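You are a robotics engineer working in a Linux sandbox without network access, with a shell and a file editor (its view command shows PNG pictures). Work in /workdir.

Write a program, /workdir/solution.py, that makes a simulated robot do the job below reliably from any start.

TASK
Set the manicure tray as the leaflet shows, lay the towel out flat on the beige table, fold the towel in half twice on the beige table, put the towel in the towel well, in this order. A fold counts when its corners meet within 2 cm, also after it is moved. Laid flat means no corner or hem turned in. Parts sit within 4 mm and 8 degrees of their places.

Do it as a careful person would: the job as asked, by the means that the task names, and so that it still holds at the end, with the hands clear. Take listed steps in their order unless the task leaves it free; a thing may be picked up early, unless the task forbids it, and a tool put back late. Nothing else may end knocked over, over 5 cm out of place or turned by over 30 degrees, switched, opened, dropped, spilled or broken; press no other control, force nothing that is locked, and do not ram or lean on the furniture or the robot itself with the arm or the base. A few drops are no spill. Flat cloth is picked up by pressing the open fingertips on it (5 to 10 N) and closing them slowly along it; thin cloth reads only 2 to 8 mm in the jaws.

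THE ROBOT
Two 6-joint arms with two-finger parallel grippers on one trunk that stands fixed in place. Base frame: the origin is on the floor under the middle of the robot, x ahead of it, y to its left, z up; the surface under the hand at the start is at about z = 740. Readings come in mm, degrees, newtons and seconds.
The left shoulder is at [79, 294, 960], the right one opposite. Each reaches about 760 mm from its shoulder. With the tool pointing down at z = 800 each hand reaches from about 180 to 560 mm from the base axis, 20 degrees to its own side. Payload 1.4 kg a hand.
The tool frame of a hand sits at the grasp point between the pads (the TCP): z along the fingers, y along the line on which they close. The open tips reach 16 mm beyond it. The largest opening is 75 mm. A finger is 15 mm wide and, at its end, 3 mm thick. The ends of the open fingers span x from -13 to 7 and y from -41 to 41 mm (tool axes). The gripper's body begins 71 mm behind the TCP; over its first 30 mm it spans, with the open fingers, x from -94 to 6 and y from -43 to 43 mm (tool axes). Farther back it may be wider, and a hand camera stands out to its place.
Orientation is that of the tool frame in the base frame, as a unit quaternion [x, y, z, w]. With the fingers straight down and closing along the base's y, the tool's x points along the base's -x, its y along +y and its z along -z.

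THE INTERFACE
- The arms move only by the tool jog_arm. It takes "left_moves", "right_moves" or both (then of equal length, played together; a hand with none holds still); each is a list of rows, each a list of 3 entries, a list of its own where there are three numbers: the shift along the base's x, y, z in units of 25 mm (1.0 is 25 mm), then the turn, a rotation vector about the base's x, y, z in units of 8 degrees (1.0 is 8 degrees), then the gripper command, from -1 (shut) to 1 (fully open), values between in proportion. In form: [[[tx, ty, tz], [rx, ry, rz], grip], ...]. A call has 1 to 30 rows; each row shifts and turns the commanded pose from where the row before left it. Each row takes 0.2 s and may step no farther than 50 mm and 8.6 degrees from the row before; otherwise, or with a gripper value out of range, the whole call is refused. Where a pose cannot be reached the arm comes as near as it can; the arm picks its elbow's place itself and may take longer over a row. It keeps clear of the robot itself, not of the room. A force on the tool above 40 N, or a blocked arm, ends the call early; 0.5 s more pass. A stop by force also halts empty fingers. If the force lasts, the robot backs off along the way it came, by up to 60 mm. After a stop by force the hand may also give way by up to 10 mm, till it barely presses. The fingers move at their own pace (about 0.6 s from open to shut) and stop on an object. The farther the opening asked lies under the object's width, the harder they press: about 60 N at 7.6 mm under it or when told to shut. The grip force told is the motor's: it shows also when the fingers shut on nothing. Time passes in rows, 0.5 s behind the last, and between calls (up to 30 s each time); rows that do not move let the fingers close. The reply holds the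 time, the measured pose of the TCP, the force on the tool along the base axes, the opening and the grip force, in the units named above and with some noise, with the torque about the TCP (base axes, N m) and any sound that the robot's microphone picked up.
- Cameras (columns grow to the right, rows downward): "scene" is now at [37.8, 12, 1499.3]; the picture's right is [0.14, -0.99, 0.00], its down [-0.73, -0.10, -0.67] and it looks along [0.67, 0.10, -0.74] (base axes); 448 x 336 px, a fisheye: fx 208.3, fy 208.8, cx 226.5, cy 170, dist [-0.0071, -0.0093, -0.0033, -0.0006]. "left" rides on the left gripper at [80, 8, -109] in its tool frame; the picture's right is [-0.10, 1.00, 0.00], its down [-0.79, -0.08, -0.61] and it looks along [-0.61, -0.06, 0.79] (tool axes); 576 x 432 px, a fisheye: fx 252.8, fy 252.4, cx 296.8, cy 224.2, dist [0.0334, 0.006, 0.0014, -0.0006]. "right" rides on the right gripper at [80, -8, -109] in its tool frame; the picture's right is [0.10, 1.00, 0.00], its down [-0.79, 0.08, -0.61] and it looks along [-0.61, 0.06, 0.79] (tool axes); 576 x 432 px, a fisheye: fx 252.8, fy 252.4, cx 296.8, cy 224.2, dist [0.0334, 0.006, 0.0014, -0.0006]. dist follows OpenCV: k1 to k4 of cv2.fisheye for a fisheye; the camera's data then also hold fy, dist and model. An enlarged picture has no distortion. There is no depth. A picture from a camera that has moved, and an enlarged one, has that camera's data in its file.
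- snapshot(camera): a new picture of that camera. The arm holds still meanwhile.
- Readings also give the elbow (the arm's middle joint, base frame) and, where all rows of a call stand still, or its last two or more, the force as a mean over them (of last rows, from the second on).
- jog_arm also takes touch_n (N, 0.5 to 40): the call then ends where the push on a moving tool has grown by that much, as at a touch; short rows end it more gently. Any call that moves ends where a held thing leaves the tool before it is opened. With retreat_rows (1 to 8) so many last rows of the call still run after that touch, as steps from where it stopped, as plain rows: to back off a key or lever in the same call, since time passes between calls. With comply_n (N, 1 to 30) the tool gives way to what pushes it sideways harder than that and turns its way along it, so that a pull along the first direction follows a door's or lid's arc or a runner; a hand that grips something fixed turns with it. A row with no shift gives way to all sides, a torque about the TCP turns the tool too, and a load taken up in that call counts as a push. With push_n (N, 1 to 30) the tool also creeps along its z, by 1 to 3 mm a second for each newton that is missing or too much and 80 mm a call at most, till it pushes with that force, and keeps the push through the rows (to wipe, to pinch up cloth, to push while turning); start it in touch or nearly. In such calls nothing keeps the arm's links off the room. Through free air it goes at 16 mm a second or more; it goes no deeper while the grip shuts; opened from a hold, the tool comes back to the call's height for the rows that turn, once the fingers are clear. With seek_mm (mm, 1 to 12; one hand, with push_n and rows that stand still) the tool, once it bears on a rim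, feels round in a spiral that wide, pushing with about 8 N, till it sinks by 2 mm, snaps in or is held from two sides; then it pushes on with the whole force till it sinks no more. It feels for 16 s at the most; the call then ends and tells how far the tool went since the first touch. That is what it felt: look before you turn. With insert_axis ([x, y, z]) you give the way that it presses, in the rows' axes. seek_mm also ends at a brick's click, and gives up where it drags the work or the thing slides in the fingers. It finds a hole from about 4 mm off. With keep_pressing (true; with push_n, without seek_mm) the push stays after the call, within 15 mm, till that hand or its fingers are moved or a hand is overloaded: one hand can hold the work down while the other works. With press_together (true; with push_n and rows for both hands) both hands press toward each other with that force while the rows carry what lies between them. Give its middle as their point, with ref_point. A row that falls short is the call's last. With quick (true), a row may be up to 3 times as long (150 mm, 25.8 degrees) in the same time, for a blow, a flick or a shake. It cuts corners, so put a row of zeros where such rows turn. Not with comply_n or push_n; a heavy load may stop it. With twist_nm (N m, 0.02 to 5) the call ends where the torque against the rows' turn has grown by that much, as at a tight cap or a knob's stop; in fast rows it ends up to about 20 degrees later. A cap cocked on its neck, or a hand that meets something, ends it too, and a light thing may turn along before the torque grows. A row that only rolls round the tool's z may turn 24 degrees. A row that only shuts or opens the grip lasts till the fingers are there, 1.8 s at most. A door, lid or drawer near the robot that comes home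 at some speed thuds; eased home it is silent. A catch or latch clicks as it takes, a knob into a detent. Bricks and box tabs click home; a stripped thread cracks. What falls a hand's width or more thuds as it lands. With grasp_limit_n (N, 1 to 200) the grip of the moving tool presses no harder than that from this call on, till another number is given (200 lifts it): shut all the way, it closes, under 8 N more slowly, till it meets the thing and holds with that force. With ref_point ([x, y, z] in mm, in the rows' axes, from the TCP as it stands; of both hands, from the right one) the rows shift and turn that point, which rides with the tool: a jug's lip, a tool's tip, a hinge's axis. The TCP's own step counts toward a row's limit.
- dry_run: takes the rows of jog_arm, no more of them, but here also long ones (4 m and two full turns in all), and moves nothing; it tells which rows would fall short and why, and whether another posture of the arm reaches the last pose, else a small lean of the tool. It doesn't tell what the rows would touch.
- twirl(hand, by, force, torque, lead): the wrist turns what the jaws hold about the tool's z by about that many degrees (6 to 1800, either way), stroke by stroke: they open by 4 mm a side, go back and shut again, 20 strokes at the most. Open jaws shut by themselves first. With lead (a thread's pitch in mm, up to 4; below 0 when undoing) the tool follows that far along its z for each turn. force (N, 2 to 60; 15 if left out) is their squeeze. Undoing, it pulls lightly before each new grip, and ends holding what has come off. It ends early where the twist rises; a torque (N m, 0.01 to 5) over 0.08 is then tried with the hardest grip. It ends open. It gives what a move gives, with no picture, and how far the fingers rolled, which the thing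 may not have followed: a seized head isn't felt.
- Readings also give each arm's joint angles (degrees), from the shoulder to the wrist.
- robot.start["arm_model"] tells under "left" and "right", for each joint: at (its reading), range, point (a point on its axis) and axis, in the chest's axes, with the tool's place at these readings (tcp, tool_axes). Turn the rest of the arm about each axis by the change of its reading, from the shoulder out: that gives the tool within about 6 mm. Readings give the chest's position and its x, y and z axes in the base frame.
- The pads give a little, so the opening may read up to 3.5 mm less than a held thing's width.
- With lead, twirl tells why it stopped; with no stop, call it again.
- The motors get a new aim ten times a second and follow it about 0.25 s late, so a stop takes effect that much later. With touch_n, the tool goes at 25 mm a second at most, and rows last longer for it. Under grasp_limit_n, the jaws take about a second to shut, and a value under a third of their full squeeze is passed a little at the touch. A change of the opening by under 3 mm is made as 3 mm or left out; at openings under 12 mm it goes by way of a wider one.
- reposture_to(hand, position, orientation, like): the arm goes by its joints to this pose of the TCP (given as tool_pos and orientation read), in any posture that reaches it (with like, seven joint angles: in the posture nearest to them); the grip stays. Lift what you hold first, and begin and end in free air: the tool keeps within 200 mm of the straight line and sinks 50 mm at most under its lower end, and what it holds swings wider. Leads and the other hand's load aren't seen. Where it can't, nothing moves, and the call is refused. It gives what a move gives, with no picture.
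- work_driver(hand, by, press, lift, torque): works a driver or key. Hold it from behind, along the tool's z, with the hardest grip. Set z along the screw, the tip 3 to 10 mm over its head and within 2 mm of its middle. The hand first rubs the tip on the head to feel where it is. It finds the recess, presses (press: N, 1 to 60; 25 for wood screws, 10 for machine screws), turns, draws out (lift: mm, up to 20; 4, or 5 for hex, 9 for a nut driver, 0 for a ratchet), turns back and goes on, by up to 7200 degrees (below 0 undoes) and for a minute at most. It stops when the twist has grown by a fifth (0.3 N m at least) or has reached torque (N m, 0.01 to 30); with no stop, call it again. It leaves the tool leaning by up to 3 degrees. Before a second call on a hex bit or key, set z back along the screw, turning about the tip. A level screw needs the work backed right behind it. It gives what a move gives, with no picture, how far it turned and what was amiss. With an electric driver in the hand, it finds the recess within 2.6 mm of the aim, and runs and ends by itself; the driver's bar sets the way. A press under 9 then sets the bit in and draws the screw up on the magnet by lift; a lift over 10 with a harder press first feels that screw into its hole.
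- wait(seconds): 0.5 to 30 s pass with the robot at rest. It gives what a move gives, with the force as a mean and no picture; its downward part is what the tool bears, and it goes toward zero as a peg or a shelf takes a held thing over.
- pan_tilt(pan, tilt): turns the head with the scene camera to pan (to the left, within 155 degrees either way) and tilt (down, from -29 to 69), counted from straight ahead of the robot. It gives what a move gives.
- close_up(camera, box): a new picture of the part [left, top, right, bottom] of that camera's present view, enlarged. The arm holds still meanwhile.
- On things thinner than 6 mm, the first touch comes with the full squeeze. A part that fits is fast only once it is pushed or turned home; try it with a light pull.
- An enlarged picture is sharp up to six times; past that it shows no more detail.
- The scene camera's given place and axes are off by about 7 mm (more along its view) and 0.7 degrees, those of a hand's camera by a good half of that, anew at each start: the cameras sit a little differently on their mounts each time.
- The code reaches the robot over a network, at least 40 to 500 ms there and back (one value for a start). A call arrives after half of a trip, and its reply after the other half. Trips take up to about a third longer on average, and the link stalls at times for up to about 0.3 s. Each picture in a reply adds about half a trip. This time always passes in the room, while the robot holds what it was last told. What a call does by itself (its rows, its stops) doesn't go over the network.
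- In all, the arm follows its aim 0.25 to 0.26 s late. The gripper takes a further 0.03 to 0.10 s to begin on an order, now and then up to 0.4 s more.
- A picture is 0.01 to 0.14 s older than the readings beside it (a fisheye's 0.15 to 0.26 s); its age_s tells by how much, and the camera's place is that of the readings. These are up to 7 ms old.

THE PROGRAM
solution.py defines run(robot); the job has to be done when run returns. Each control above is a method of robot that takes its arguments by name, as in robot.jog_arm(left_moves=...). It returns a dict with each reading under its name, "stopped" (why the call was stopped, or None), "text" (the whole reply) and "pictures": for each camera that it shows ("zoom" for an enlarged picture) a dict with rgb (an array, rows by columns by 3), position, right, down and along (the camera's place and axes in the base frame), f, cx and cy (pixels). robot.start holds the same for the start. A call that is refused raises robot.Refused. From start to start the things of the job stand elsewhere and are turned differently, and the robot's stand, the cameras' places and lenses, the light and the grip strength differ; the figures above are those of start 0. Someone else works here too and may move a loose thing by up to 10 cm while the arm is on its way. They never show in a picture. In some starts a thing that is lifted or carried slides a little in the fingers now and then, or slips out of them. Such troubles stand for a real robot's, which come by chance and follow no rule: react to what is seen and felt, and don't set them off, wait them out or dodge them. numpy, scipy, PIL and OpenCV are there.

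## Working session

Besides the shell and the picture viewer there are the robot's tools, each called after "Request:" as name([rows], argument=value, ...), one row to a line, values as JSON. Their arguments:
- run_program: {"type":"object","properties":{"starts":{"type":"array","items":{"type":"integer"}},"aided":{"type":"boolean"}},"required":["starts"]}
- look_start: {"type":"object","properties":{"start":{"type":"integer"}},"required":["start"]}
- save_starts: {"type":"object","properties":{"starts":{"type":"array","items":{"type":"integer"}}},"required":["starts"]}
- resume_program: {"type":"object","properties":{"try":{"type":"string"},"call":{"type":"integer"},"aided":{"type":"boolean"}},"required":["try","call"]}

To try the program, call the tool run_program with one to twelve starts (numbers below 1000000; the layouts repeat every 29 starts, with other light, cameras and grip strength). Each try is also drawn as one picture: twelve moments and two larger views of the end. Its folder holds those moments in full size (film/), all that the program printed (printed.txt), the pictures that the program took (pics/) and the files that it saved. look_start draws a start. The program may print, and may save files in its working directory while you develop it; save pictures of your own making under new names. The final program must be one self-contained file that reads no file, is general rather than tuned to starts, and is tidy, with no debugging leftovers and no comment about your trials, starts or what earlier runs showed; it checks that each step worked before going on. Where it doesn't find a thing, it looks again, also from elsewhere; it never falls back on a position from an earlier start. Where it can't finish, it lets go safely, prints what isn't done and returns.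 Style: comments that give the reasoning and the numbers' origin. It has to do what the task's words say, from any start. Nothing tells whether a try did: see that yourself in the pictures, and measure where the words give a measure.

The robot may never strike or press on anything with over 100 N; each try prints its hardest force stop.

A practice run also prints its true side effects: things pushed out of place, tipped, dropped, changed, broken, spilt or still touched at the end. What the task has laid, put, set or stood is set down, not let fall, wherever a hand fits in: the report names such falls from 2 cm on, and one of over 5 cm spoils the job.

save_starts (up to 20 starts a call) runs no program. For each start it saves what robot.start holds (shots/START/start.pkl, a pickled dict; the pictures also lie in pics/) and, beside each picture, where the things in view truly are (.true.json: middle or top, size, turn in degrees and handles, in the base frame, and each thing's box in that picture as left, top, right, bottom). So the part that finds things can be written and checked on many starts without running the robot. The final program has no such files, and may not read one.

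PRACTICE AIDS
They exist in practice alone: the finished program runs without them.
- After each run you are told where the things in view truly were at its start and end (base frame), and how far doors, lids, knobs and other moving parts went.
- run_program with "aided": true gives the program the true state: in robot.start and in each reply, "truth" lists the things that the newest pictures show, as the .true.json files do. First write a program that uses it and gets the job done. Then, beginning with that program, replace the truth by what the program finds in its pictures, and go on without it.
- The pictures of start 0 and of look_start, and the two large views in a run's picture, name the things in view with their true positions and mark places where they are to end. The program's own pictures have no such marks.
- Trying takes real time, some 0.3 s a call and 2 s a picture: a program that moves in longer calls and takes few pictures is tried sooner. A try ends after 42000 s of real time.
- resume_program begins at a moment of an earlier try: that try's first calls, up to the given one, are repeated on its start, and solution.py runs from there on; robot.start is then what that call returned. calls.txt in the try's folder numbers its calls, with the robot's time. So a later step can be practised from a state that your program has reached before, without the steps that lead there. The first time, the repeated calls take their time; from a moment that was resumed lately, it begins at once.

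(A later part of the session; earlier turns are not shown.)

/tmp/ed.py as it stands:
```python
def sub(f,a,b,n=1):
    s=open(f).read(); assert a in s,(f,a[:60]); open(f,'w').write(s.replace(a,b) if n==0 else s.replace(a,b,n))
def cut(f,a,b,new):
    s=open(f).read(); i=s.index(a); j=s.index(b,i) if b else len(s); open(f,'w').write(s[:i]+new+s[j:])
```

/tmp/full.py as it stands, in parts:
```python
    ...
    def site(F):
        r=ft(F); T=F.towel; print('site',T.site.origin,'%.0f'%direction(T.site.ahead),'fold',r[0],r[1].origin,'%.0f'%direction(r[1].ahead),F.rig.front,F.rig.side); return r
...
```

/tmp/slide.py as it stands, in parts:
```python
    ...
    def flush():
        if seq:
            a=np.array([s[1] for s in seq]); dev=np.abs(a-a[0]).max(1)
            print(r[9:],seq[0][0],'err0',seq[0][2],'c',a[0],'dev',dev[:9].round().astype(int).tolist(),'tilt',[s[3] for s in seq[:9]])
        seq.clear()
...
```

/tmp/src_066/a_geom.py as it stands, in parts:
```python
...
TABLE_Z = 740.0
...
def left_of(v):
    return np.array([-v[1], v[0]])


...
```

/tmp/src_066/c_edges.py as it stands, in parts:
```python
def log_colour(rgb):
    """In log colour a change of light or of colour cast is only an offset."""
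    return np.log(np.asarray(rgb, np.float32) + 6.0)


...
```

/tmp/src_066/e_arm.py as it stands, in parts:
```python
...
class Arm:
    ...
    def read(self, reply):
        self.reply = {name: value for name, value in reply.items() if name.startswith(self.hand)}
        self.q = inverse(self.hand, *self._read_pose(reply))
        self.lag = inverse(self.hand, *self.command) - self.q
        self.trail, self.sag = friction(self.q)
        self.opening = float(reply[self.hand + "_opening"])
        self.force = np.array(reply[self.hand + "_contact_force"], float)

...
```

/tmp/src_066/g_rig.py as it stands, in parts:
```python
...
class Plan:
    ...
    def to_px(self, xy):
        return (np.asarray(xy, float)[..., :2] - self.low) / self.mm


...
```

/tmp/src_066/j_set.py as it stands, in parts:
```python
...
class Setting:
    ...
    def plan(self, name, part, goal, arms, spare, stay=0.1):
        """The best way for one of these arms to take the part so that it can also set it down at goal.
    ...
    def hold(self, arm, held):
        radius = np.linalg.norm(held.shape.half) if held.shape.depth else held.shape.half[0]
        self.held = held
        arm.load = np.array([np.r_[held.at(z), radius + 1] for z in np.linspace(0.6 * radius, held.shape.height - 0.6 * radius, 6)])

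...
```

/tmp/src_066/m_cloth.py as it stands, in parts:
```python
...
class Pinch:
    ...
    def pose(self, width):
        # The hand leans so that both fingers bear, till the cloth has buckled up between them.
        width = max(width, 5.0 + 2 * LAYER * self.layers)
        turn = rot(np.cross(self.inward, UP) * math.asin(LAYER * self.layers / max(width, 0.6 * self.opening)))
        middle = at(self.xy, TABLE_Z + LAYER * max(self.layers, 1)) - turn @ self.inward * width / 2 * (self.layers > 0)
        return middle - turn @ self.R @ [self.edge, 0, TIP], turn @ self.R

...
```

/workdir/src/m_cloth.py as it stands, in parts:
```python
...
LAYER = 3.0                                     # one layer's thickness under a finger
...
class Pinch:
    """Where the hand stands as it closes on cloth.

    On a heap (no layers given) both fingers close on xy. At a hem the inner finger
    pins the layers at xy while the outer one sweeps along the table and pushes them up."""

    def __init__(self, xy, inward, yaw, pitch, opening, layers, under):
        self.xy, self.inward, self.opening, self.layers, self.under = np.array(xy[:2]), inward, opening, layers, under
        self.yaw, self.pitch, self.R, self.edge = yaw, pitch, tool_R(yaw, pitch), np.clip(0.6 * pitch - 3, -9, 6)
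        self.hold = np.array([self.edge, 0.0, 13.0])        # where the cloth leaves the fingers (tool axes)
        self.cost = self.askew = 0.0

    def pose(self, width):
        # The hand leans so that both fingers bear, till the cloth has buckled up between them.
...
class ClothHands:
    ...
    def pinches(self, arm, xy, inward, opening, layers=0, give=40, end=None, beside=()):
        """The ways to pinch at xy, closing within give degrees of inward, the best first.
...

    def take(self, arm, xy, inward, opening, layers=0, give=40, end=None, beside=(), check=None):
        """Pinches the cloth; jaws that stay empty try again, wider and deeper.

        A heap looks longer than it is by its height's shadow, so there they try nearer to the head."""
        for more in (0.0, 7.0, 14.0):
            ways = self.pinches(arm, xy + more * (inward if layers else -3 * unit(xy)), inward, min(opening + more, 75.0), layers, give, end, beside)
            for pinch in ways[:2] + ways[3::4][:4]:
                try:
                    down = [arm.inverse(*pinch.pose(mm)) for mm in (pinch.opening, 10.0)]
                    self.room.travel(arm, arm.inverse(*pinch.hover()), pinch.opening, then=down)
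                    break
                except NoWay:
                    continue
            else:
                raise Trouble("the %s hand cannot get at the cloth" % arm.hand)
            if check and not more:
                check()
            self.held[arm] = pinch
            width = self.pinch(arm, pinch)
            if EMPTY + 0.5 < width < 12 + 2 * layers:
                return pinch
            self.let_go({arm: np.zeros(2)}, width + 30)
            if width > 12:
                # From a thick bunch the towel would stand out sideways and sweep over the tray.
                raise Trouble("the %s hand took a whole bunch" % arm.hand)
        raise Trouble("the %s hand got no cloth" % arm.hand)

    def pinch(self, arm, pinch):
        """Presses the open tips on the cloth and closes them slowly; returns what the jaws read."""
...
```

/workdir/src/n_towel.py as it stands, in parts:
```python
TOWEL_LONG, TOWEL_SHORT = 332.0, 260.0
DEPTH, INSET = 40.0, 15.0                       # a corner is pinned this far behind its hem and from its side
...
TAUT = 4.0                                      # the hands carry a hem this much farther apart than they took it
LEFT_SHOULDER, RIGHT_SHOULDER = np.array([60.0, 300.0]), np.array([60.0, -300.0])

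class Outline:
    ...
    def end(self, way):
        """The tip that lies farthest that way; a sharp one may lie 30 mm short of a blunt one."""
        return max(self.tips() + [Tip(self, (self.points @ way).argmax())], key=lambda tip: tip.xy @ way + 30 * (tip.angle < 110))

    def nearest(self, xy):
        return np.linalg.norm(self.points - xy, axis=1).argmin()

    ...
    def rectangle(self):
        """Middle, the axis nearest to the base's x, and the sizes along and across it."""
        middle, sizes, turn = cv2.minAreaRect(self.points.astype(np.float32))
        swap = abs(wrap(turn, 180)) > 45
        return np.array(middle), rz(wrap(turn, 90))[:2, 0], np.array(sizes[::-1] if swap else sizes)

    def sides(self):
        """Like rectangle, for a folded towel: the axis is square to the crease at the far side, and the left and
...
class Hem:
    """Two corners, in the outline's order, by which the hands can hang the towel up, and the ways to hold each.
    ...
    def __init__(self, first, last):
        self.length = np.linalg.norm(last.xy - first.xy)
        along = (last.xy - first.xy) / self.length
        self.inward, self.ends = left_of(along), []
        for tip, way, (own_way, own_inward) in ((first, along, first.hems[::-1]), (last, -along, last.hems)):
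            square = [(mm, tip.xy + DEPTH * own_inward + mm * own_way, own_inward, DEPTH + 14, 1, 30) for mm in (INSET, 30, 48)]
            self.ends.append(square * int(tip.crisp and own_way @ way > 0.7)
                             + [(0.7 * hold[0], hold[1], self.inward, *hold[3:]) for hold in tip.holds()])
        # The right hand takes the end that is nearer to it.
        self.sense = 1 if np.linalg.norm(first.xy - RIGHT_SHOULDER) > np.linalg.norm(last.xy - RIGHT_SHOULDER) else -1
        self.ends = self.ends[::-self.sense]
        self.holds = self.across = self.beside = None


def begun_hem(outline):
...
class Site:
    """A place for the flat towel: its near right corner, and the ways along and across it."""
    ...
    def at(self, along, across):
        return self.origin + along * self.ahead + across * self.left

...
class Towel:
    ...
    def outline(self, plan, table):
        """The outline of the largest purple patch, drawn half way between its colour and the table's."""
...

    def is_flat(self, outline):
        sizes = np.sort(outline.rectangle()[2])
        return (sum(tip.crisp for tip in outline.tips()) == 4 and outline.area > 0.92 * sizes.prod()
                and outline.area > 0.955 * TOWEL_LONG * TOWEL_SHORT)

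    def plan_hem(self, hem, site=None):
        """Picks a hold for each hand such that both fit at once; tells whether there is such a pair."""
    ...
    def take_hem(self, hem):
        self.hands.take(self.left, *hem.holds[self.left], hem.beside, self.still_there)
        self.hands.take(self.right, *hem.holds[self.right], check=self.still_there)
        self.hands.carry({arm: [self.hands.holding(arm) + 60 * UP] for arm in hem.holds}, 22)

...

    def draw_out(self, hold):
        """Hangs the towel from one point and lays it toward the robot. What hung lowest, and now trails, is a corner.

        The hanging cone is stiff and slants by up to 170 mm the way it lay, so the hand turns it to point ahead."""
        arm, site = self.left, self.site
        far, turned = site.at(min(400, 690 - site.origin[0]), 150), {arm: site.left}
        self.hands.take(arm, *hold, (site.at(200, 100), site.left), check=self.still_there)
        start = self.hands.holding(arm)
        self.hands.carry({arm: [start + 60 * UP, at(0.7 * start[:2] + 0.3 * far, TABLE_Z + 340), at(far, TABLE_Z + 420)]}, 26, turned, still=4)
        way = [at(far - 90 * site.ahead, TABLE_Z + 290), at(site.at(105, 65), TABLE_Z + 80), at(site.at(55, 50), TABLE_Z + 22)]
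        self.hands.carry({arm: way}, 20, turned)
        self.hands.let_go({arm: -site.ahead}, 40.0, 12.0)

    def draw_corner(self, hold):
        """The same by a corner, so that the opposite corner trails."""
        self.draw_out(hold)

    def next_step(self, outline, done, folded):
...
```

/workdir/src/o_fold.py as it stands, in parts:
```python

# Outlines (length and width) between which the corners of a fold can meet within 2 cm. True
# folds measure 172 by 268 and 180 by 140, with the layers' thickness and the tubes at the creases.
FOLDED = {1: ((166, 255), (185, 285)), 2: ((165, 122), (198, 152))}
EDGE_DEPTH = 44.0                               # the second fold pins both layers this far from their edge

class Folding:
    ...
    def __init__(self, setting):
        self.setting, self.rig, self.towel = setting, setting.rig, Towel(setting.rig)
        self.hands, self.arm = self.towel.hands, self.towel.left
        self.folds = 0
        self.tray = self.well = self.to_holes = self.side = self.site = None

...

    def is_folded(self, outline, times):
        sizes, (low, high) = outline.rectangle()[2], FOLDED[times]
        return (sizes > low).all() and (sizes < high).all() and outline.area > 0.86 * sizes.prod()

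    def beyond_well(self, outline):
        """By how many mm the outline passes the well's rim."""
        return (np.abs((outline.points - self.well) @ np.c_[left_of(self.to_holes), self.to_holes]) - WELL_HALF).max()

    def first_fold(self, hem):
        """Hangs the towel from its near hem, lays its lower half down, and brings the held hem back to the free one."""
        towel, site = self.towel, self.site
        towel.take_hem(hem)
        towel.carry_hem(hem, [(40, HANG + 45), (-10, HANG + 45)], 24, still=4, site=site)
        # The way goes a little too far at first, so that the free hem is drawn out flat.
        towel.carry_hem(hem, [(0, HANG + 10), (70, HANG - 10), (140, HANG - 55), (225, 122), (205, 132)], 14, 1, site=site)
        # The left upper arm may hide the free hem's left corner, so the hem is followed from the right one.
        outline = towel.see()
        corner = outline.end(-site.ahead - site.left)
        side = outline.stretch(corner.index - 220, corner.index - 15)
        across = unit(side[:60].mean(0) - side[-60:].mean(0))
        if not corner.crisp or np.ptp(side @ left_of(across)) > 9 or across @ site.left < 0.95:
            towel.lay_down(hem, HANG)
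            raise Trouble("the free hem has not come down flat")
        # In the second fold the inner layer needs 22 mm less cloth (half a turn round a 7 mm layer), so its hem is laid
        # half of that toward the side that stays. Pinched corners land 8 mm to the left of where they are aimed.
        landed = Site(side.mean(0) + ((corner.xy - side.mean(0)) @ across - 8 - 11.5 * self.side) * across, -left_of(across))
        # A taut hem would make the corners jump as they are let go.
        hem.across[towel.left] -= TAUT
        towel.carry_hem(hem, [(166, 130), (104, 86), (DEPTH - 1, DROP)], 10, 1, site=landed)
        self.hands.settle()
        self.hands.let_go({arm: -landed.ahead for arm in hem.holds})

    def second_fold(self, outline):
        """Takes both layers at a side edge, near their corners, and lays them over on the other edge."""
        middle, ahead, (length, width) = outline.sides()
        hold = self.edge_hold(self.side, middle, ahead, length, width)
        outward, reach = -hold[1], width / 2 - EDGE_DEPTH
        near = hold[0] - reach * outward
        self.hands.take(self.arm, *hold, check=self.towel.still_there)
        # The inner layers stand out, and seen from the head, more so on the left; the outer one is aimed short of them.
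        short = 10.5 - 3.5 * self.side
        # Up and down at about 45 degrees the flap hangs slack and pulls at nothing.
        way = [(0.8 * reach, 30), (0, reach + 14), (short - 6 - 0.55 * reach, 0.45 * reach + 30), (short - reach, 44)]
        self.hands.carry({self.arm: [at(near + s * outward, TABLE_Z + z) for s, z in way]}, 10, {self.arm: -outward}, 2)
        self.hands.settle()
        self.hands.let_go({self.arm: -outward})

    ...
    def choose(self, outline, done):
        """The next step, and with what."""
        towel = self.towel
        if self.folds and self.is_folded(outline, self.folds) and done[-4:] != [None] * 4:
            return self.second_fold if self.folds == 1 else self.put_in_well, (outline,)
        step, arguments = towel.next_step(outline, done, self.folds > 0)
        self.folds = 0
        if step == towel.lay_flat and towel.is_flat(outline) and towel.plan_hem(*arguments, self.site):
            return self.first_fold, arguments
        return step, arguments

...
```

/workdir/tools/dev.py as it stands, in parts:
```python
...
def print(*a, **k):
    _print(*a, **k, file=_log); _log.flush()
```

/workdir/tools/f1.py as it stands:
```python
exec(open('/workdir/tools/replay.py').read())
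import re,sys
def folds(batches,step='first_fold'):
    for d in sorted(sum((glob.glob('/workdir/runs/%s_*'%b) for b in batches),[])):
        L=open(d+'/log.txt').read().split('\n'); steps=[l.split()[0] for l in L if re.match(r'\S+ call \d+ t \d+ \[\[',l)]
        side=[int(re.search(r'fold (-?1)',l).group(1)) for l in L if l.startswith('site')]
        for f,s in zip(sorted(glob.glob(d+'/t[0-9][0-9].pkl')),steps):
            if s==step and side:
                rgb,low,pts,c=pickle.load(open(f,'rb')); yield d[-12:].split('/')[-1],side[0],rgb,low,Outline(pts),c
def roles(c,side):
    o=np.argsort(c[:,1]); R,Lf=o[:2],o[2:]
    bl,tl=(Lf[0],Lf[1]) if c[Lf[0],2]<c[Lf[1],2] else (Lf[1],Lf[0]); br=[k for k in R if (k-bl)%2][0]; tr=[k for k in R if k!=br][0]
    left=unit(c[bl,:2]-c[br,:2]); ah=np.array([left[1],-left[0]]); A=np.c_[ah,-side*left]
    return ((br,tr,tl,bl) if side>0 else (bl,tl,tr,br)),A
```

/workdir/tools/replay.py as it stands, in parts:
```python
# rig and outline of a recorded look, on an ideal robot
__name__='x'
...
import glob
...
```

View /workdir/v/m.png

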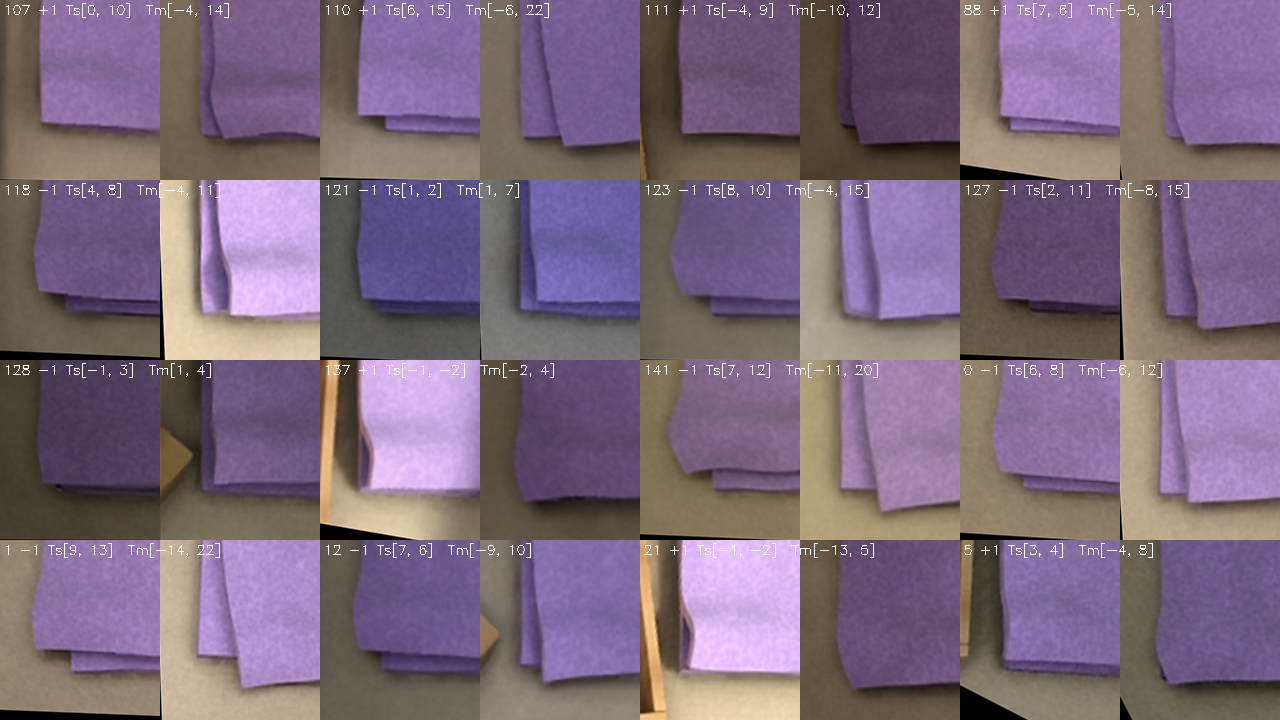

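```bash
cd /workdir && cat > /tmp/t42.py <<'E'
exec(open('/workdir/tools/f1.py').read())
def strip(rgb,low,o,m,ah,L,out,u0,u1):
    u,v=((o.points-m)@np.c_[ah,out]).T; u=u+L/2
    us=np.arange(u0,u1,1.0); edge=np.array([v[(np.abs(u-x)<1.5)].max() for x in us]); ds=np.arange(-3,40,0.5)
    P=m+(us-L/2)[:,None,None]*ah+(edge[:,None]-ds)[...,None]*out
    light=cv2.remap(log_colour(rgb).mean(-1).astype(np.float32),((P-low)/.7).astype(np.float32),None,cv2.INTER_LINEAR).mean(0)
    g=ndimage.gaussian_filter1d(light,2,order=1)*2; k=np.argmax(np.where(ds>2.5,g,-9)); return ds[k],g[k],edge.mean()
rows=[]
for name,side,rgb,low,o,c in folds(['059','060','061']):
    (bs,ts,tm,bm),A=roles(c,side); m,ah,(L,W)=o.sides(); out=-side*left_of(ah)
    u,v=((o.points-m)@np.c_[ah,out]).T; u=u+L/2
    Ws=[np.median(v[(u>a)&(u<b)&(v>40)])-np.median(v[(u>a)&(u<b)&(v<-40)]) for a,b in ((18,30),(55,85),(85,130))]
    s=[strip(rgb,low,o,m,ah,L,-out,a,b) for a,b in ((16,32),(55,80))]
    Ts=(c[ts]-c[bs])[:2]@A; Tm=(c[tm]-c[bm])[:2]@A
    rows.append([side,Ts[1],Tm[1],W,*Ws,s[0][0],s[1][0],m[1]]); print(name.ljust(13),'%+d Ts %.0f Tm %.0f W %.1f'%(side,Ts[1],Tm[1],W),np.round(Ws,1),'strip',np.round(s[0][:2],2),np.round(s[1][:2],2),'L %.0f'%L,'along',Ts[0].round(),Tm[0].round())
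r=np.array(rows)
for t,tn in ((1,'Ts'),(2,'Tm')):
  for cols in ([3],[4],[5],[6],[7],[8],[3,7],[5,8],[3,8],[3,7,8]):
    k=r[:,0]<0; X=np.c_[np.ones(k.sum()),r[k][:,cols]]; w=np.linalg.lstsq(X,r[k,t],rcond=None)[0]; print(tn,cols,w.round(2),(X@w-r[k,t]).std().round(2))
E
python /tmp/t42.py
```

```text
059_start100  -1 Ts 10 Tm 14 W 270.1 [272.2 270.1 268. ] strip [11.5  0.2] [8.5 0.3] L 175 along -3.0 -9.0
059_start102  -1 Ts 10 Tm 20 W 272.0 [272.1 271.8 268.8] strip [17.5  0.1] [14.5  0.1] L 175 along -3.0 -9.0
059_start104  -1 Ts 8 Tm 18 W 271.7 [274.  271.4 269. ] strip [16.5  0.1] [12.5  0.1] L 177 along -5.0 -14.0
059_start105  -1 Ts 10 Tm 16 W 270.3 [276.6 269.2 267.5] strip [15.   0.1] [9.  0.1] L 162 along -20.0 -26.0
059_start107  +1 Ts 10 Tm 14 W 267.9 [267.7 267.4 264. ] strip [6.  0.1] [6.  0.1] L 173 along -0.0 -4.0
059_start109  -1 Ts 17 Tm 23 W 277.2 [280.8 274.5 270.9] strip [20.5  0.1] [15.   0.1] L 176 along 5.0 -13.0
059_start110  +1 Ts 15 Tm 22 W 272.6 [273.8 270.9 267.7] strip [16.   0.1] [10.   0.1] L 176 along 6.0 -6.0
059_start111  +1 Ts 9 Tm 12 W 265.2 [265.9 264.2 261.8] strip [6.5 0.1] [4.  0.1] L 176 along -4.0 -10.0
059_start88   +1 Ts 6 Tm 14 W 267.1 [265.1 267.7 265.5] strip [5.5 0.1] [6.5 0.1] L 173 along 7.0 -5.0
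059_start93   -1 Ts 16 Tm 27 W 275.9 [271.9 275.  271.3] strip [24.   0.1] [18.   0.1] L 178 along 10.0 -14.0
059_start95   -1 Ts 7 Tm 14 W 271.2 [273.2 270.2 268.2] strip [13.5  0.1] [10.   0.1] L 178 along -1.0 -13.0
059_start97   -1 Ts 12 Tm 17 W 273.2 [274.9 271.9 269. ] strip [14.5  0.1] [11.5  0.1] L 174 along 6.0 -8.0
060_start118  -1 Ts 8 Tm 11 W 270.6 [272.7 269.6 266.9] strip [14.5  0.2] [8.5 0.2] L 175 along 4.0 -4.0
060_start119  -1 Ts 9 Tm 14 W 270.3 [272.4 269.3 267.5] strip [13.   0.2] [8.5 0.1] L 174 along 3.0 -6.0
060_start120  -1 Ts 10 Tm 17 W 273.3 [280.1 271.4 269.7] strip [16.   0.1] [11.5  0.1] L 179 along 0.0 -16.0
060_start121  -1 Ts 2 Tm 7 W 266.1 [266.7 265.9 264.3] strip [7.5 0.2] [5.  0.1] L 174 along 1.0 1.0
060_start123  -1 Ts 10 Tm 15 W 275.2 [277.5 273.2 271.2] strip [18.   0.1] [14.   0.1] L 174 along 8.0 -4.0
060_start125  -1 Ts 9 Tm 14 W 269.1 [270.7 268.7 266. ] strip [12.5  0.2] [9.  0.3] L 173 along -1.0 -3.0
060_start127  -1 Ts 11 Tm 15 W 272.2 [274.6 270.9 267.5] strip [14.5  0.1] [10.5  0.1] L 174 along 2.0 -8.0
060_start128  -1 Ts 3 Tm 4 W 267.4 [268.1 267.4 266. ] strip [7.5 0.2] [6.  0.2] L 175 along -1.0 1.0
060_start130  -1 Ts 9 Tm 16 W 271.8 [274.5 270.6 267.9] strip [15.   0.1] [10.   0.1] L 175 along 3.0 -8.0
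060_start137  +1 Ts -2 Tm 4 W 261.2 [264.3 261.2 260.8] strip [28.  0.] [7. 0.] L 173 along -1.0 -2.0
060_start141  -1 Ts 12 Tm 20 W 274.7 [277.3 272.8 269.9] strip [15.5  0.1] [11.   0.1] L 176 along 7.0 -11.0
060_start143  -1 Ts 4 Tm 8 W 269.0 [273.1 269.  266. ] strip [9.  0.1] [8.5 0.1] L 174 along 4.0 -4.0
061_start0    -1 Ts 8 Tm 12 W 269.5 [272.  268.1 265.1] strip [13.   0.1] [7.5 0.1] L 174 along 6.0 -6.0
061_start1    -1 Ts 13 Tm 22 W 273.2 [277.8 271.  267. ] strip [18.5  0.1] [10.5  0.1] L 178 along 9.0 -14.0
061_start12   -1 Ts 6 Tm 10 W 268.2 [270.2 267.3 265.3] strip [10.5  0.1] [6.5 0.1] L 176 along 7.0 -9.0
061_start16   -1 Ts 14 Tm 20 W 275.4 [279.5 273.3 268.9] strip [18.   0.1] [11.5  0.1] L 177 along 10.0 -15.0
061_start19   +1 Ts 2 Tm 8 W 262.4 [259.8 263.7 262.8] strip [3. 0.] [3.  0.1] L 174 along 5.0 -5.0
061_start21   +1 Ts -2 Tm 5 W 258.5 [259.  259.  259.7] strip [15.5  0. ] [6.5 0. ] L 178 along -1.0 -13.0
061_start26   +1 Ts -2 Tm 5 W 259.8 [259.2 260.5 261. ] strip [15.  0.] [3. 0.] L 175 along 1.0 -8.0
061_start4    -1 Ts 5 Tm 9 W 269.7 [274.1 268.  266.2] strip [9.5 0.1] [5.  0.1] L 174 along 8.0 -6.0
061_start5    +1 Ts 4 Tm 8 W 260.5 [260.6 260.8 260.6] strip [18.  0.] [17.5  0. ] L 172 along 3.0 -4.0
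Ts [3] [-312.3    1.2] 1.65
Ts [4] [-188.3    0.7] 2.67
Ts [5] [-371.     1.4] 1.77
Ts [6] [-380.6    1.5] 2.41
Ts [7] [-2.8  0.8] 1.6
Ts [8] [-0.2  0.9] 2.19
Ts [3, 7] [-154.3    0.6    0.5] 1.43
Ts [5, 8] [-415.4    1.6   -0.1] 1.77
Ts [3, 8] [-274.5    1.     0.1] 1.64
Ts [3, 7, 8] [-173.1    0.7    0.7   -0.3] 1.38
Tm [3] [-430.4    1.6] 2.76
Tm [4] [-235.8    0.9] 4.24
Tm [5] [-530.8    2. ] 2.63
Tm [6] [-558.8    2.1] 3.41
Tm [7] [-3.2  1.3] 1.76
Tm [8] [0.3 1.5] 2.62
Tm [3, 7] [-23.1   0.1   1.2] 1.76
Tm [5, 8] [-267.1    1.     0.8] 2.48
Tm [3, 8] [-205.6    0.8    0.9] 2.38
Tm [3, 7, 8] [-22.5   0.1   1.2   0. ] 1.76
```

```bash
cd /workdir && grep -n -A32 "^class Plan" src/*.py | cut -d- -f3- | head -50; cat > /tmp/t43.py <<'E'
exec(open('/workdir/tools/f1.py').read())
def strip(rgb,low,o,corner,out,along,a=14,b=40):
    u,v=((o.points-corner)@np.c_[along,out]).T
    us=np.arange(a,b,1.0); edge=np.array([v[(np.abs(u-x)<1.5)].max() for x in us]); ds=np.arange(-3,34,0.5)
    P=corner+us[:,None,None]*along+(edge[:,None]-ds)[...,None]*out
    light=cv2.remap(log_colour(rgb).mean(-1).astype(np.float32),((P-low)/.7).astype(np.float32),None,cv2.INTER_LINEAR).mean(0)
    g=ndimage.gaussian_filter1d(light,2,order=1)*2
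    pk=[k for k in range(1,len(g)-1) if ds[k]>2.5 and g[k]>g[k-1] and g[k]>=g[k+1] and g[k]>.02]
    par=(corner-[40,10])@out/750
    return [(ds[k],round(float(g[k]),2)) for k in pk],par
F1={n:(o,c) for n,s,r,l,o,c in folds(['059','060','061'])}; ims=[]
for name,side,rgb,low,o,c in folds(['059','060','061'],'second_fold'):
    o1,c1=F1[name]; (bs,ts,tm,bm),A=roles(c1,side); m,ah,(L,W)=o.rectangle(); out=-side*left_of(ah); corner=m-L/2*ah+W/2*out
    rel=(c-c[bs])[:,:2]@np.c_[ah,out]; hi=rel[:,1].max()-rel[bm,1]; lo=rel[bm,0]-rel[:,0].min()
    s,p=strip(rgb,low,o,corner,out,ah,16,46); t,q=strip(rgb,low,o,corner,-ah,-out,20,46)
    print(name[4:].ljust(9),'%+d'%side,'true %.0f'%hi,str([(float(a),b) for a,b in s]).ljust(40),'par %.2f | true %.0f'%(p,lo),[(float(a),b) for a,b in t],'par %.2f'%q)
    us=np.arange(70,-15,-.5); vs=np.arange(15,-70,-.5); P=corner+us[:,None,None]*ah+vs[None,:,None]*out
    im=cv2.remap(rgb,((P-low)/.7).astype(np.float32),None,cv2.INTER_CUBIC); cv2.putText(im,'%s %+d %.0f %.0f'%(name.split('start')[1],side,hi,lo),(3,14),0,.45,(255,255,255),1); ims.append(im)
cv2.imwrite('v/m.png',np.vstack([np.hstack(ims[k:k+8]) for k in range(0,24,8)]+[np.hstack((ims[24:]+ims)[:8])])[...,::-1])
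E
python /tmp/t43.py
```

```text
src/g_rig.py:34:class Plan:
    """A picture redrawn from straight above, true for things at height z."""

    def __init__(self, view, low, high, z, mm=1.0):
        self.low, self.mm = np.array(low, float), mm
        x, y = np.meshgrid(np.arange(low[0], high[0], mm), np.arange(low[1], high[1], mm))
        self.xy = np.dstack([x, y])
        px = view.project(np.dstack([x, y, np.full_like(x, z)]))
        self.seen = view.inside(px)
        self.rgb = cv2.remap(view.rgb, px.astype(np.float32), None, cv2.INTER_LINEAR)

    def to_mm(self, px):
        return self.low + np.asarray(px, float) * self.mm

    def to_px(self, xy):
        return (np.asarray(xy, float)[..., :2] - self.low) / self.mm


class Rig:
    """Both arms and the head camera, brought to one frame by pictures of the tray."""

    def __init__(self, robot):
        self.robot = robot
        self.arms = {hand: Arm(robot, hand) for hand in SIDE}
        self.arms["left"].other, self.arms["right"].other = self.arms["right"], self.arms["left"]
        self.head_fix = np.zeros(3), np.eye(3)
        self.tray = self.wide = self.table = None
        self.room = Room(self.arms)
        self.front = self.side = None

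    def rest_joints(self, hand):
        """Raised and drawn back, where the arm hides nothing from the head camera."""
        return np.array([0.0, -45.0, 5.0, -35.0, 0.0, 0.0])
start100  -1 true 13 [(12.0, 0.06)]                           par 0.48 | true 13 [(5.0, 0.21), (18.0, 0.16)] par -0.36
start104  -1 true 13 [(7.0, 0.03)]                            par 0.58 | true 29 [(9.0, 0.1), (25.5, 0.06), (29.5, 0.04)] par -0.35
start105  -1 true 28 [(19.5, 0.03)]                           par 0.49 | true 9 [(4.0, 0.17), (20.5, 0.11), (28.0, 0.05)] par -0.33
start107  +1 true 11 [(3.0, 0.09), (13.5, 0.1)]               par -0.07 | true 10 [(12.0, 0.08)] par -0.35
start109  -1 true 8 []                                       par 0.59 | true 23 [(8.5, 0.13), (26.0, 0.11)] par -0.34
start110  +1 true 26 [(9.0, 0.09), (28.0, 0.12)]              par -0.01 | true 0 [(5.5, 0.13)] par -0.37
start111  +1 true 11 [(11.5, 0.08)]                           par -0.17 | true 17 [(8.5, 0.11), (21.0, 0.08)] par -0.38
start88   +1 true 13 [(16.5, 0.12)]                           par -0.18 | true 6 [(7.0, 0.1), (15.5, 0.1)] par -0.32
start95   -1 true 8 [(5.5, 0.04)]                            par 0.47 | true 23 [(7.0, 0.12), (28.0, 0.07)] par -0.36
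start97   -1 true 13 [(6.5, 0.13)]                            par 0.48 | true 10 [(14.0, 0.16)] par -0.35
start118  -1 true 17 [(14.5, 0.06)]                           par 0.55 | true 16 [(6.0, 0.07), (9.0, 0.15), (24.0, 0.12)] par -0.38
start119  -1 true 16 [(13.5, 0.13)]                           par 0.49 | true 4 [(11.0, 0.2)] par -0.40
start121  -1 true 19 [(16.5, 0.16)]                           par 0.51 | true 0 [(4.5, 0.06), (9.5, 0.07)] par -0.45
start123  -1 true 8 []                                       par 0.65 | true 5 [(10.0, 0.11)] par -0.38
start125  -1 true 16 [(14.0, 0.13)]                           par 0.54 | true 2 [(7.0, 0.27)] par -0.36
start127  -1 true 10 [(6.5, 0.04)]                            par 0.66 | true 9 [(3.5, 0.09), (15.0, 0.14)] par -0.34
start128  -1 true 20 [(17.0, 0.1)]                            par 0.59 | true 0 [(3.0, 0.05), (6.0, 0.07), (9.5, 0.09)] par -0.45
start130  -1 true 12 [(11.0, 0.07)]                           par 0.59 | true 7 [(4.0, 0.22), (15.0, 0.15)] par -0.36
start137  +1 true 15 [(19.0, 0.25)]                           par -0.33 | true 1 [(6.0, 0.07)] par -0.37
start141  -1 true 11 [(5.5, 0.03)]                            par 0.58 | true 16 [(5.0, 0.18), (25.0, 0.1)] par -0.36
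start143  -1 true 15 [(11.5, 0.05)]                           par 0.68 | true 3 [(8.0, 0.17)] par -0.34
start0    -1 true 11 [(9.0, 0.04)]                            par 0.58 | true 5 [(10.5, 0.13)] par -0.40
start1    -1 true 11 []                                       par 0.52 | true 16 [(5.5, 0.24), (23.0, 0.11)] par -0.35
start12   -1 true 15 [(14.0, 0.05)]                           par 0.59 | true 7 [(6.5, 0.19), (16.5, 0.11)] par -0.45
start16   -1 true 10 [(6.0, 0.05)]                            par 0.66 | true 21 [(6.5, 0.14), (25.0, 0.1)] par -0.31
start19   +1 true 17 [(19.0, 0.2)]                            par -0.19 | true 4 [(6.5, 0.13), (13.5, 0.06)] par -0.35
start21   +1 true 18 [(21.0, 0.2)]                            par -0.27 | true 14 [(11.0, 0.07), (22.5, 0.05)] par -0.41
start26   +1 true 19 [(21.0, 0.13)]                           par -0.19 | true 3 [(6.0, 0.09), (11.0, 0.05)] par -0.38
start4    -1 true 14 [(14.0, 0.14)]                           par 0.66 | true 4 [(3.5, 0.24), (10.5, 0.16)] par -0.36
start5    +1 true 14 [(18.0, 0.14)]                           par -0.33 | true 1 [(3.5, 0.17), (9.0, 0.13)] par -0.33
```

View /workdir/v/m.png

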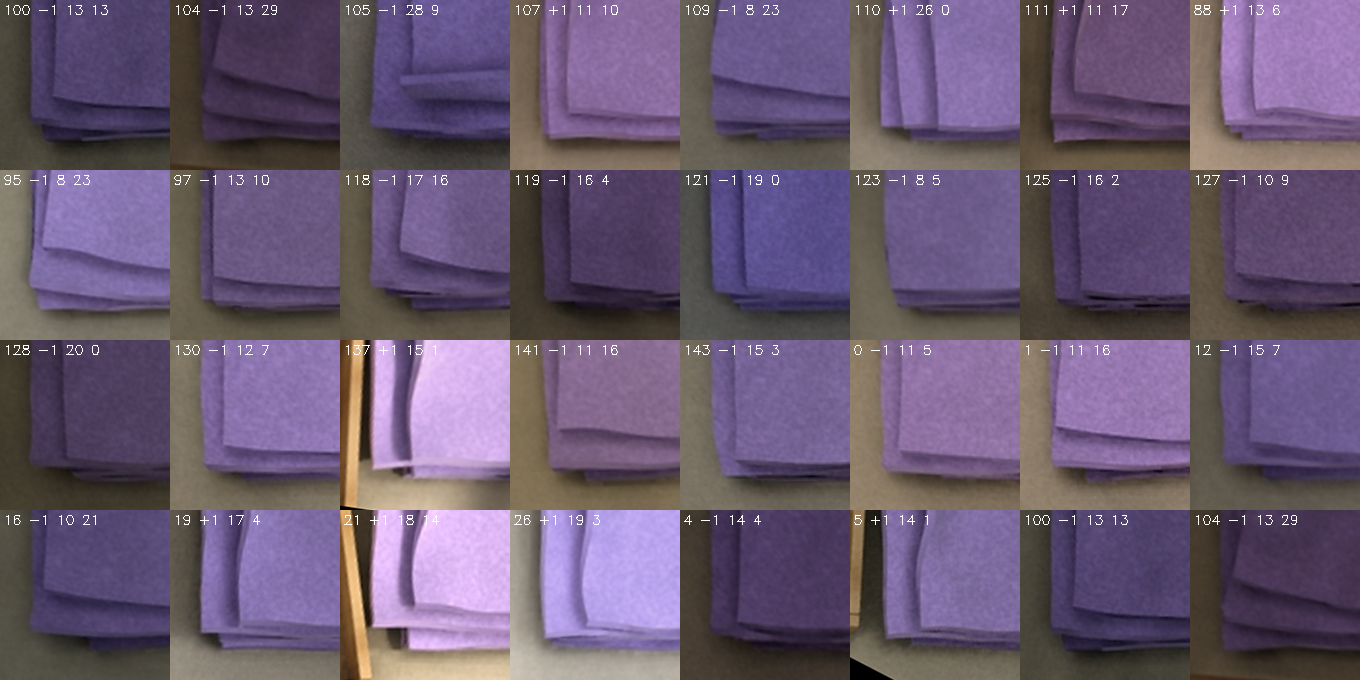

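```bash
cd /workdir && cp /tmp/src_066/m_cloth.py src/m_cloth.py && python - <<'E'
exec(open('/tmp/ed.py').read())
f='src/m_cloth.py'
sub(f,'''    pins the layers at xy while the outer one sweeps along the table and pushes them up."""''','''    pins the layers at xy while the outer one sweeps along the table and pushes them up.
    If that one skims so many mm over the table, the layers under it stay where they are."""''')
sub(f,"self.cost = self.askew = 0.0","self.cost = self.askew = self.skim = 0.0")
sub(f,"math.asin(LAYER * self.layers / max","math.asin((LAYER * self.layers - self.skim) / max")
sub(f,"end=None, beside=(), check=None):","end=None, beside=(), check=None, skim=0.0):")
sub(f,"""[:4]:
                try:
                    down =""","""[:4]:
                pinch.skim = skim
                try:
                    down =""")
f='src/n_towel.py'
sub(f,"        self.holds = self.across = self.beside = None\n","        self.holds = self.across = self.beside = None\n        self.skim = 0.0\n")
sub(f,"hem.beside, self.still_there)","hem.beside, self.still_there, hem.skim)")
sub(f,"*hem.holds[self.right], check=self.still_there)","*hem.holds[self.right], check=self.still_there, skim=hem.skim)")
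sub(f,"def draw_out(self, hold):","def draw_out(self, hold, skim=0.0):")
sub(f,"(site.at(200, 100), site.left), check=self.still_there)","(site.at(200, 100), site.left), check=self.still_there, skim=skim)")
sub(f,"def draw_corner(self, hold):","def draw_corner(self, hold, skim=0.0):")
sub(f,"        self.draw_out(hold)\n","        self.draw_out(hold, skim)\n")
sub(f,"    def is_flat(self, outline):",'''    def set_back(self, outline, corner, along, outward):
        """How far the top layer's edge lies behind the outermost one, beside a corner of the folded towel.

        Its shadow ends in the innermost rise of light; with none in sight, the edges are flush."""
        u, v = ((outline.points - corner) @ np.c_[along, outward]).T
        places, depths = np.arange(18.0, 46.0), np.arange(-3, 34, 0.5)
        edge = np.array([v[np.abs(u - mm) < 1.5].max() for mm in places])
        points = corner + places[:, None, None] * along + (edge[:, None] - depths)[..., None] * outward
        light = cv2.remap(log_colour(self.plan.rgb).mean(-1), self.plan.to_px(points).astype(np.float32), None, cv2.INTER_LINEAR)
        rise = 2 * ndimage.gaussian_filter1d(light.mean(0), 2, order=1)
        edges = depths[(rise == ndimage.maximum_filter1d(rise, 5)) & (rise > 0.03) & (depths > 2.5)]
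        # It lies about 8.5 mm higher, and so seems to lean away from the head, which is 750 mm up. Its blur adds 1.7 mm.
        return max(edges, default=0.0) + 8.5 * (corner - HEAD) @ outward / 750 - 1.7

    def is_flat(self, outline):''')
sub(f,"LEFT_SHOULDER, RIGHT_SHOULDER = np.array([60.0, 300.0]), np.array([60.0, -300.0])","LEFT_SHOULDER, HEAD, RIGHT_SHOULDER = np.array([[60.0, 300.0], [40.0, 0.0], [60.0, -300.0]])")
f='src/o_fold.py'
cut(f,"# Outlines (length","EDGE_DEPTH = 44",'''# Length and width of the towel folded once and twice, with the layers' thickness and the tubes at the creases.
FOLDED = {1: (175.0, 270.0), 2: (182.0, 142.0)}
# In the second fold the inner layer needs 25 mm less cloth: half a turn round a layer and the air beside it.
# So that this does not add up at one corner, the first fold lays its hem half of that toward the side that stays.
SHIFT = 12.5
''')
sub(f,"        self.folds = 0\n        self.tray = self.well = self.to_holes = self.side = self.site = None","        self.folds, self.redone, self.aim = 0, 0, SHIFT\n        self.tray = self.well = self.to_holes = self.side = self.site = self.far_edge = None")
cut(f,"    def is_folded(self","    def beyond_well",'''    def is_folded(self, outline):
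        sizes = outline.rectangle()[2]
        return self.folds > 0 and np.abs(sizes - FOLDED[self.folds]).max() < 24 and outline.area > 0.8 * sizes.prod()

    def near_corner(self, outline, side):
        """The folded towel's near left corner (side 1) or its near right one, and the ways ahead and outward there."""
        middle, ahead, (length, width) = outline.rectangle()
        return middle - length / 2 * ahead + width / 2 * side * left_of(ahead), ahead, side * left_of(ahead)

    def first_fold_error(self, outline):
        """By how many mm the upper hem is shifted too far, from the towel's width and from the strip that it bares.

        Flush layers look 260 mm wide, and 3.5 mm more if the upper one stands out on the left, away from the head."""
        stands_out = 1.2 * (outline.sides()[2][1] - 261.7 + 1.7 * self.side)
        return (stands_out + self.towel.set_back(outline, *self.near_corner(outline, -self.side)) + 2) / 2 - SHIFT

    def second_fold_gap(self, outline):
        """About how far apart the four corners lie, by the top layer's two edges and by how far the flap has overshot."""
        corner, ahead, outward = self.near_corner(outline, self.side)
        gaps = [self.towel.set_back(outline, corner, ahead, outward), self.towel.set_back(outline, corner, -outward, -ahead) - 1]
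        if self.far_edge is not None:
            # The pinch draws the whole towel 6 mm its way, and that edge stood out by half the shift before.
            gaps.append((outline.points[outline.nearest(self.far_edge + 10 * outward)] - self.far_edge) @ outward + 6 + SHIFT / 2)
        return max(gaps)

    def is_true(self, outline):
        """Whether the corners meet with a margin for the next move. Each fold that is made anew is judged more mildly."""
        if np.abs(outline.rectangle()[2] - FOLDED[self.folds]).max() > 14:
            return False
        if self.folds == 2:
            return self.second_fold_gap(outline) < 17 + 0.5 * self.redone
        error = self.first_fold_error(outline)
        if abs(error) < 3.2 + 0.6 * self.redone:
            return True
        # About half of such an error comes from the arms' postures, and would come again.
        self.aim = np.clip(self.aim - error / 2, SHIFT - 5, SHIFT + 5)
        return False

    def unfolding(self, outline):
        """The step that opens the towel by its top layer alone, and with what; None if the hands cannot get at that.

        A loose layer is 6 mm thick, and the outer finger keeps 2.5 mm clear of those that are to stay."""
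        corner, ahead, outward = self.near_corner(outline, self.side)
        holds = [[(mm, corner + (DEPTH + 5) * ahead - across * outward, ahead, DEPTH + 19, 2 * self.folds, 30)
                  for mm in (18, 32, 48) for across in [abs(end - mm) + 4 + 12 * (self.folds == 2)]] for end in (0, TOWEL_SHORT - 4)]
        if self.folds == 2:
            holds = [hold[1:] for hold in holds[0] if self.hands.pinches(self.arm, *hold[1:])]
            return holds and (self.towel.draw_corner, (holds[0], 20.5))
        hem = Hem(outline.end(left_of(ahead) - ahead), outline.end(-left_of(ahead) - ahead))
        hem.ends, hem.skim = holds[::self.side], 8.5
        return self.towel.plan_hem(hem) and (self.towel.lay_flat, (hem,))

''')
cut(f,"        # In the second fold the inner layer needs 22","        # A taut hem",'''        # Pinched corners land 7 mm to the left of where they are aimed.
        landed = Site(side.mean(0) + ((corner.xy - side.mean(0)) @ across - 7 - self.aim * self.side) * across, -left_of(across))
''')
sub(f,"        self.hands.take(self.arm, *hold, check=self.towel.still_there)\n","        self.hands.take(self.arm, *hold, check=self.towel.still_there)\n        self.far_edge = outline.points[outline.nearest(middle + (22 - length / 2) * ahead - width / 2 * outward)]\n")
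sub(f,"at(near + s * outward, TABLE_Z + z)","at(near + s * outward + 2 * ahead, TABLE_Z + z)")
cut(f,"        if self.folds and self.is_folded(outline, self.folds)","        step, arguments = towel.next_step",'''        if self.is_folded(outline):
            onward = self.second_fold if self.folds == 1 else self.put_in_well, (outline,)
            stuck, true = done[-4:] == [None] * 4, self.is_true(outline)
            self.far_edge = None
            back = (stuck or not true) and self.unfolding(outline)
            if back:
                self.folds, self.redone = 0, self.redone + 1
                return back
            if not stuck:
                return onward
''')
E
sed -n 20,125p src/o_fold.py; grep -n -A5 "^def log_colour" src/*.py
```

```text
        self.folds, self.redone, self.aim = 0, 0, SHIFT
        self.tray = self.well = self.to_holes = self.side = self.site = self.far_edge = None

    def follow_tray(self):
        """Looks whether the tray is still in its place, and lays the work out anew if it is not."""
        self.rig.rest_both()
        with contextlib.suppress(Trouble):
            self.setting.follow_tray()
        if self.tray is None or np.abs(wrap(self.rig.tray - self.tray)).max() > 8:
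            self.tray, self.towel.site = self.rig.tray, self.towel.choose_site()
            self.side, self.site = self.choose_site()
        R, p = tray_pose(self.rig.tray)
        self.well, self.to_holes = (p + R @ at(WELL_CENTRE, 0))[:2], R[:2, 1]

    def edge_hold(self, side, middle, ahead, length, width):
        """Where the second fold takes the left edge (side 1) or the right one: both layers, near its middle."""
        outward = side * left_of(ahead)
        return middle + (70 - length / 2) * ahead + (width / 2 - EDGE_DEPTH) * outward, -outward, EDGE_DEPTH + 14, 2, 10

    def choose_site(self):
        """The side at which the second fold starts, and a site with room for that even if the towel lands 12 mm off."""
        best = np.inf, 1, self.towel.site
        for cost, site in sites(self.rig, 210):
            for side in (1, -1):
                total = cost + 0.5 * max(290 - site.origin[0], 0)
                for off in (12, 0):
                    ways = total < best[0] and self.hands.pinches(self.arm, *self.edge_hold(side, site.at(100, 130 + side * off), site.ahead, 172, 266))
                    total += 0.12 * ways[0].cost if ways else 50 if off else np.inf
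                best = min(best, (total, side, site), key=lambda choice: choice[0])
        return best[1:]

    def is_folded(self, outline):
        sizes = outline.rectangle()[2]
        return self.folds > 0 and np.abs(sizes - FOLDED[self.folds]).max() < 24 and outline.area > 0.8 * sizes.prod()

    def near_corner(self, outline, side):
        """The folded towel's near left corner (side 1) or its near right one, and the ways ahead and outward there."""
        middle, ahead, (length, width) = outline.rectangle()
        return middle - length / 2 * ahead + width / 2 * side * left_of(ahead), ahead, side * left_of(ahead)

    def first_fold_error(self, outline):
        """By how many mm the upper hem is shifted too far, from the towel's width and from the strip that it bares.

        Flush layers look 260 mm wide, and 3.5 mm more if the upper one stands out on the left, away from the head."""
        stands_out = 1.2 * (outline.sides()[2][1] - 261.7 + 1.7 * self.side)
        return (stands_out + self.towel.set_back(outline, *self.near_corner(outline, -self.side)) + 2) / 2 - SHIFT

    def second_fold_gap(self, outline):
        """About how far apart the four corners lie, by the top layer's two edges and by how far the flap has overshot."""
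        corner, ahead, outward = self.near_corner(outline, self.side)
        gaps = [self.towel.set_back(outline, corner, ahead, outward), self.towel.set_back(outline, corner, -outward, -ahead) - 1]
        if self.far_edge is not None:
            # The pinch draws the whole towel 6 mm its way, and that edge stood out by half the shift before.
            gaps.append((outline.points[outline.nearest(self.far_edge + 10 * outward)] - self.far_edge) @ outward + 6 + SHIFT / 2)
        return max(gaps)

    def is_true(self, outline):
        """Whether the corners meet with a margin for the next move. Each fold that is made anew is judged more mildly."""
        if np.abs(outline.rectangle()[2] - FOLDED[self.folds]).max() > 14:
            return False
        if self.folds == 2:
            return self.second_fold_gap(outline) < 17 + 0.5 * self.redone
        error = self.first_fold_error(outline)
        if abs(error) < 3.2 + 0.6 * self.redone:
            return True
        # About half of such an error comes from the arms' postures, and would come again.
        self.aim = np.clip(self.aim - error / 2, SHIFT - 5, SHIFT + 5)
        return False

    def unfolding(self, outline):
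        """The step that opens the towel by its top layer alone, and with what; None if the hands cannot get at that.

        A loose layer is 6 mm thick, and the outer finger keeps 2.5 mm clear of those that are to stay."""
        corner, ahead, outward = self.near_corner(outline, self.side)
        holds = [[(mm, corner + (DEPTH + 5) * ahead - across * outward, ahead, DEPTH + 19, 2 * self.folds, 30)
                  for mm in (18, 32, 48) for across in [abs(end - mm) + 4 + 12 * (self.folds == 2)]] for end in (0, TOWEL_SHORT - 4)]
        if self.folds == 2:
            holds = [hold[1:] for hold in holds[0] if self.hands.pinches(self.arm, *hold[1:])]
            return holds and (self.towel.draw_corner, (holds[0], 20.5))
        hem = Hem(outline.end(left_of(ahead) - ahead), outline.end(-left_of(ahead) - ahead))
        hem.ends, hem.skim = holds[::self.side], 8.5
        return self.towel.plan_hem(hem) and (self.towel.lay_flat, (hem,))

    def beyond_well(self, outline):
        """By how many mm the outline passes the well's rim."""
        return (np.abs((outline.points - self.well) @ np.c_[left_of(self.to_holes), self.to_holes]) - WELL_HALF).max()

    def first_fold(self, hem):
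        """Hangs the towel from its near hem, lays its lower half down, and brings the held hem back to the free one."""
        towel, site = self.towel, self.site
        towel.take_hem(hem)
        towel.carry_hem(hem, [(40, HANG + 45), (-10, HANG + 45)], 24, still=4, site=site)
        # The way goes a little too far at first, so that the free hem is drawn out flat.
        towel.carry_hem(hem, [(0, HANG + 10), (70, HANG - 10), (140, HANG - 55), (225, 122), (205, 132)], 14, 1, site=site)
        # The left upper arm may hide the free hem's left corner, so the hem is followed from the right one.
        outline = towel.see()
        corner = outline.end(-site.ahead - site.left)
        side = outline.stretch(corner.index - 220, corner.index - 15)
        across = unit(side[:60].mean(0) - side[-60:].mean(0))
        if not corner.crisp or np.ptp(side @ left_of(across)) > 9 or across @ site.left < 0.95:
            towel.lay_down(hem, HANG)
            raise Trouble("the free hem has not come down flat")
        # Pinched corners land 7 mm to the left of where they are aimed.
        landed = Site(side.mean(0) + ((corner.xy - side.mean(0)) @ across - 7 - self.aim * self.side) * across, -left_of(across))
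        # A taut hem would make the corners jump as they are let go.
        hem.across[towel.left] -= TAUT
src/c_edges.py:3:def log_colour(rgb):
src/c_edges.py-4-    """In log colour a change of light or of colour cast is only an offset."""
src/c_edges.py-5-    return np.log(np.asarray(rgb, np.float32) + 6.0)
src/c_edges.py-6-
src/c_edges.py-7-
src/c_edges.py-8-def sample(image, px):
```

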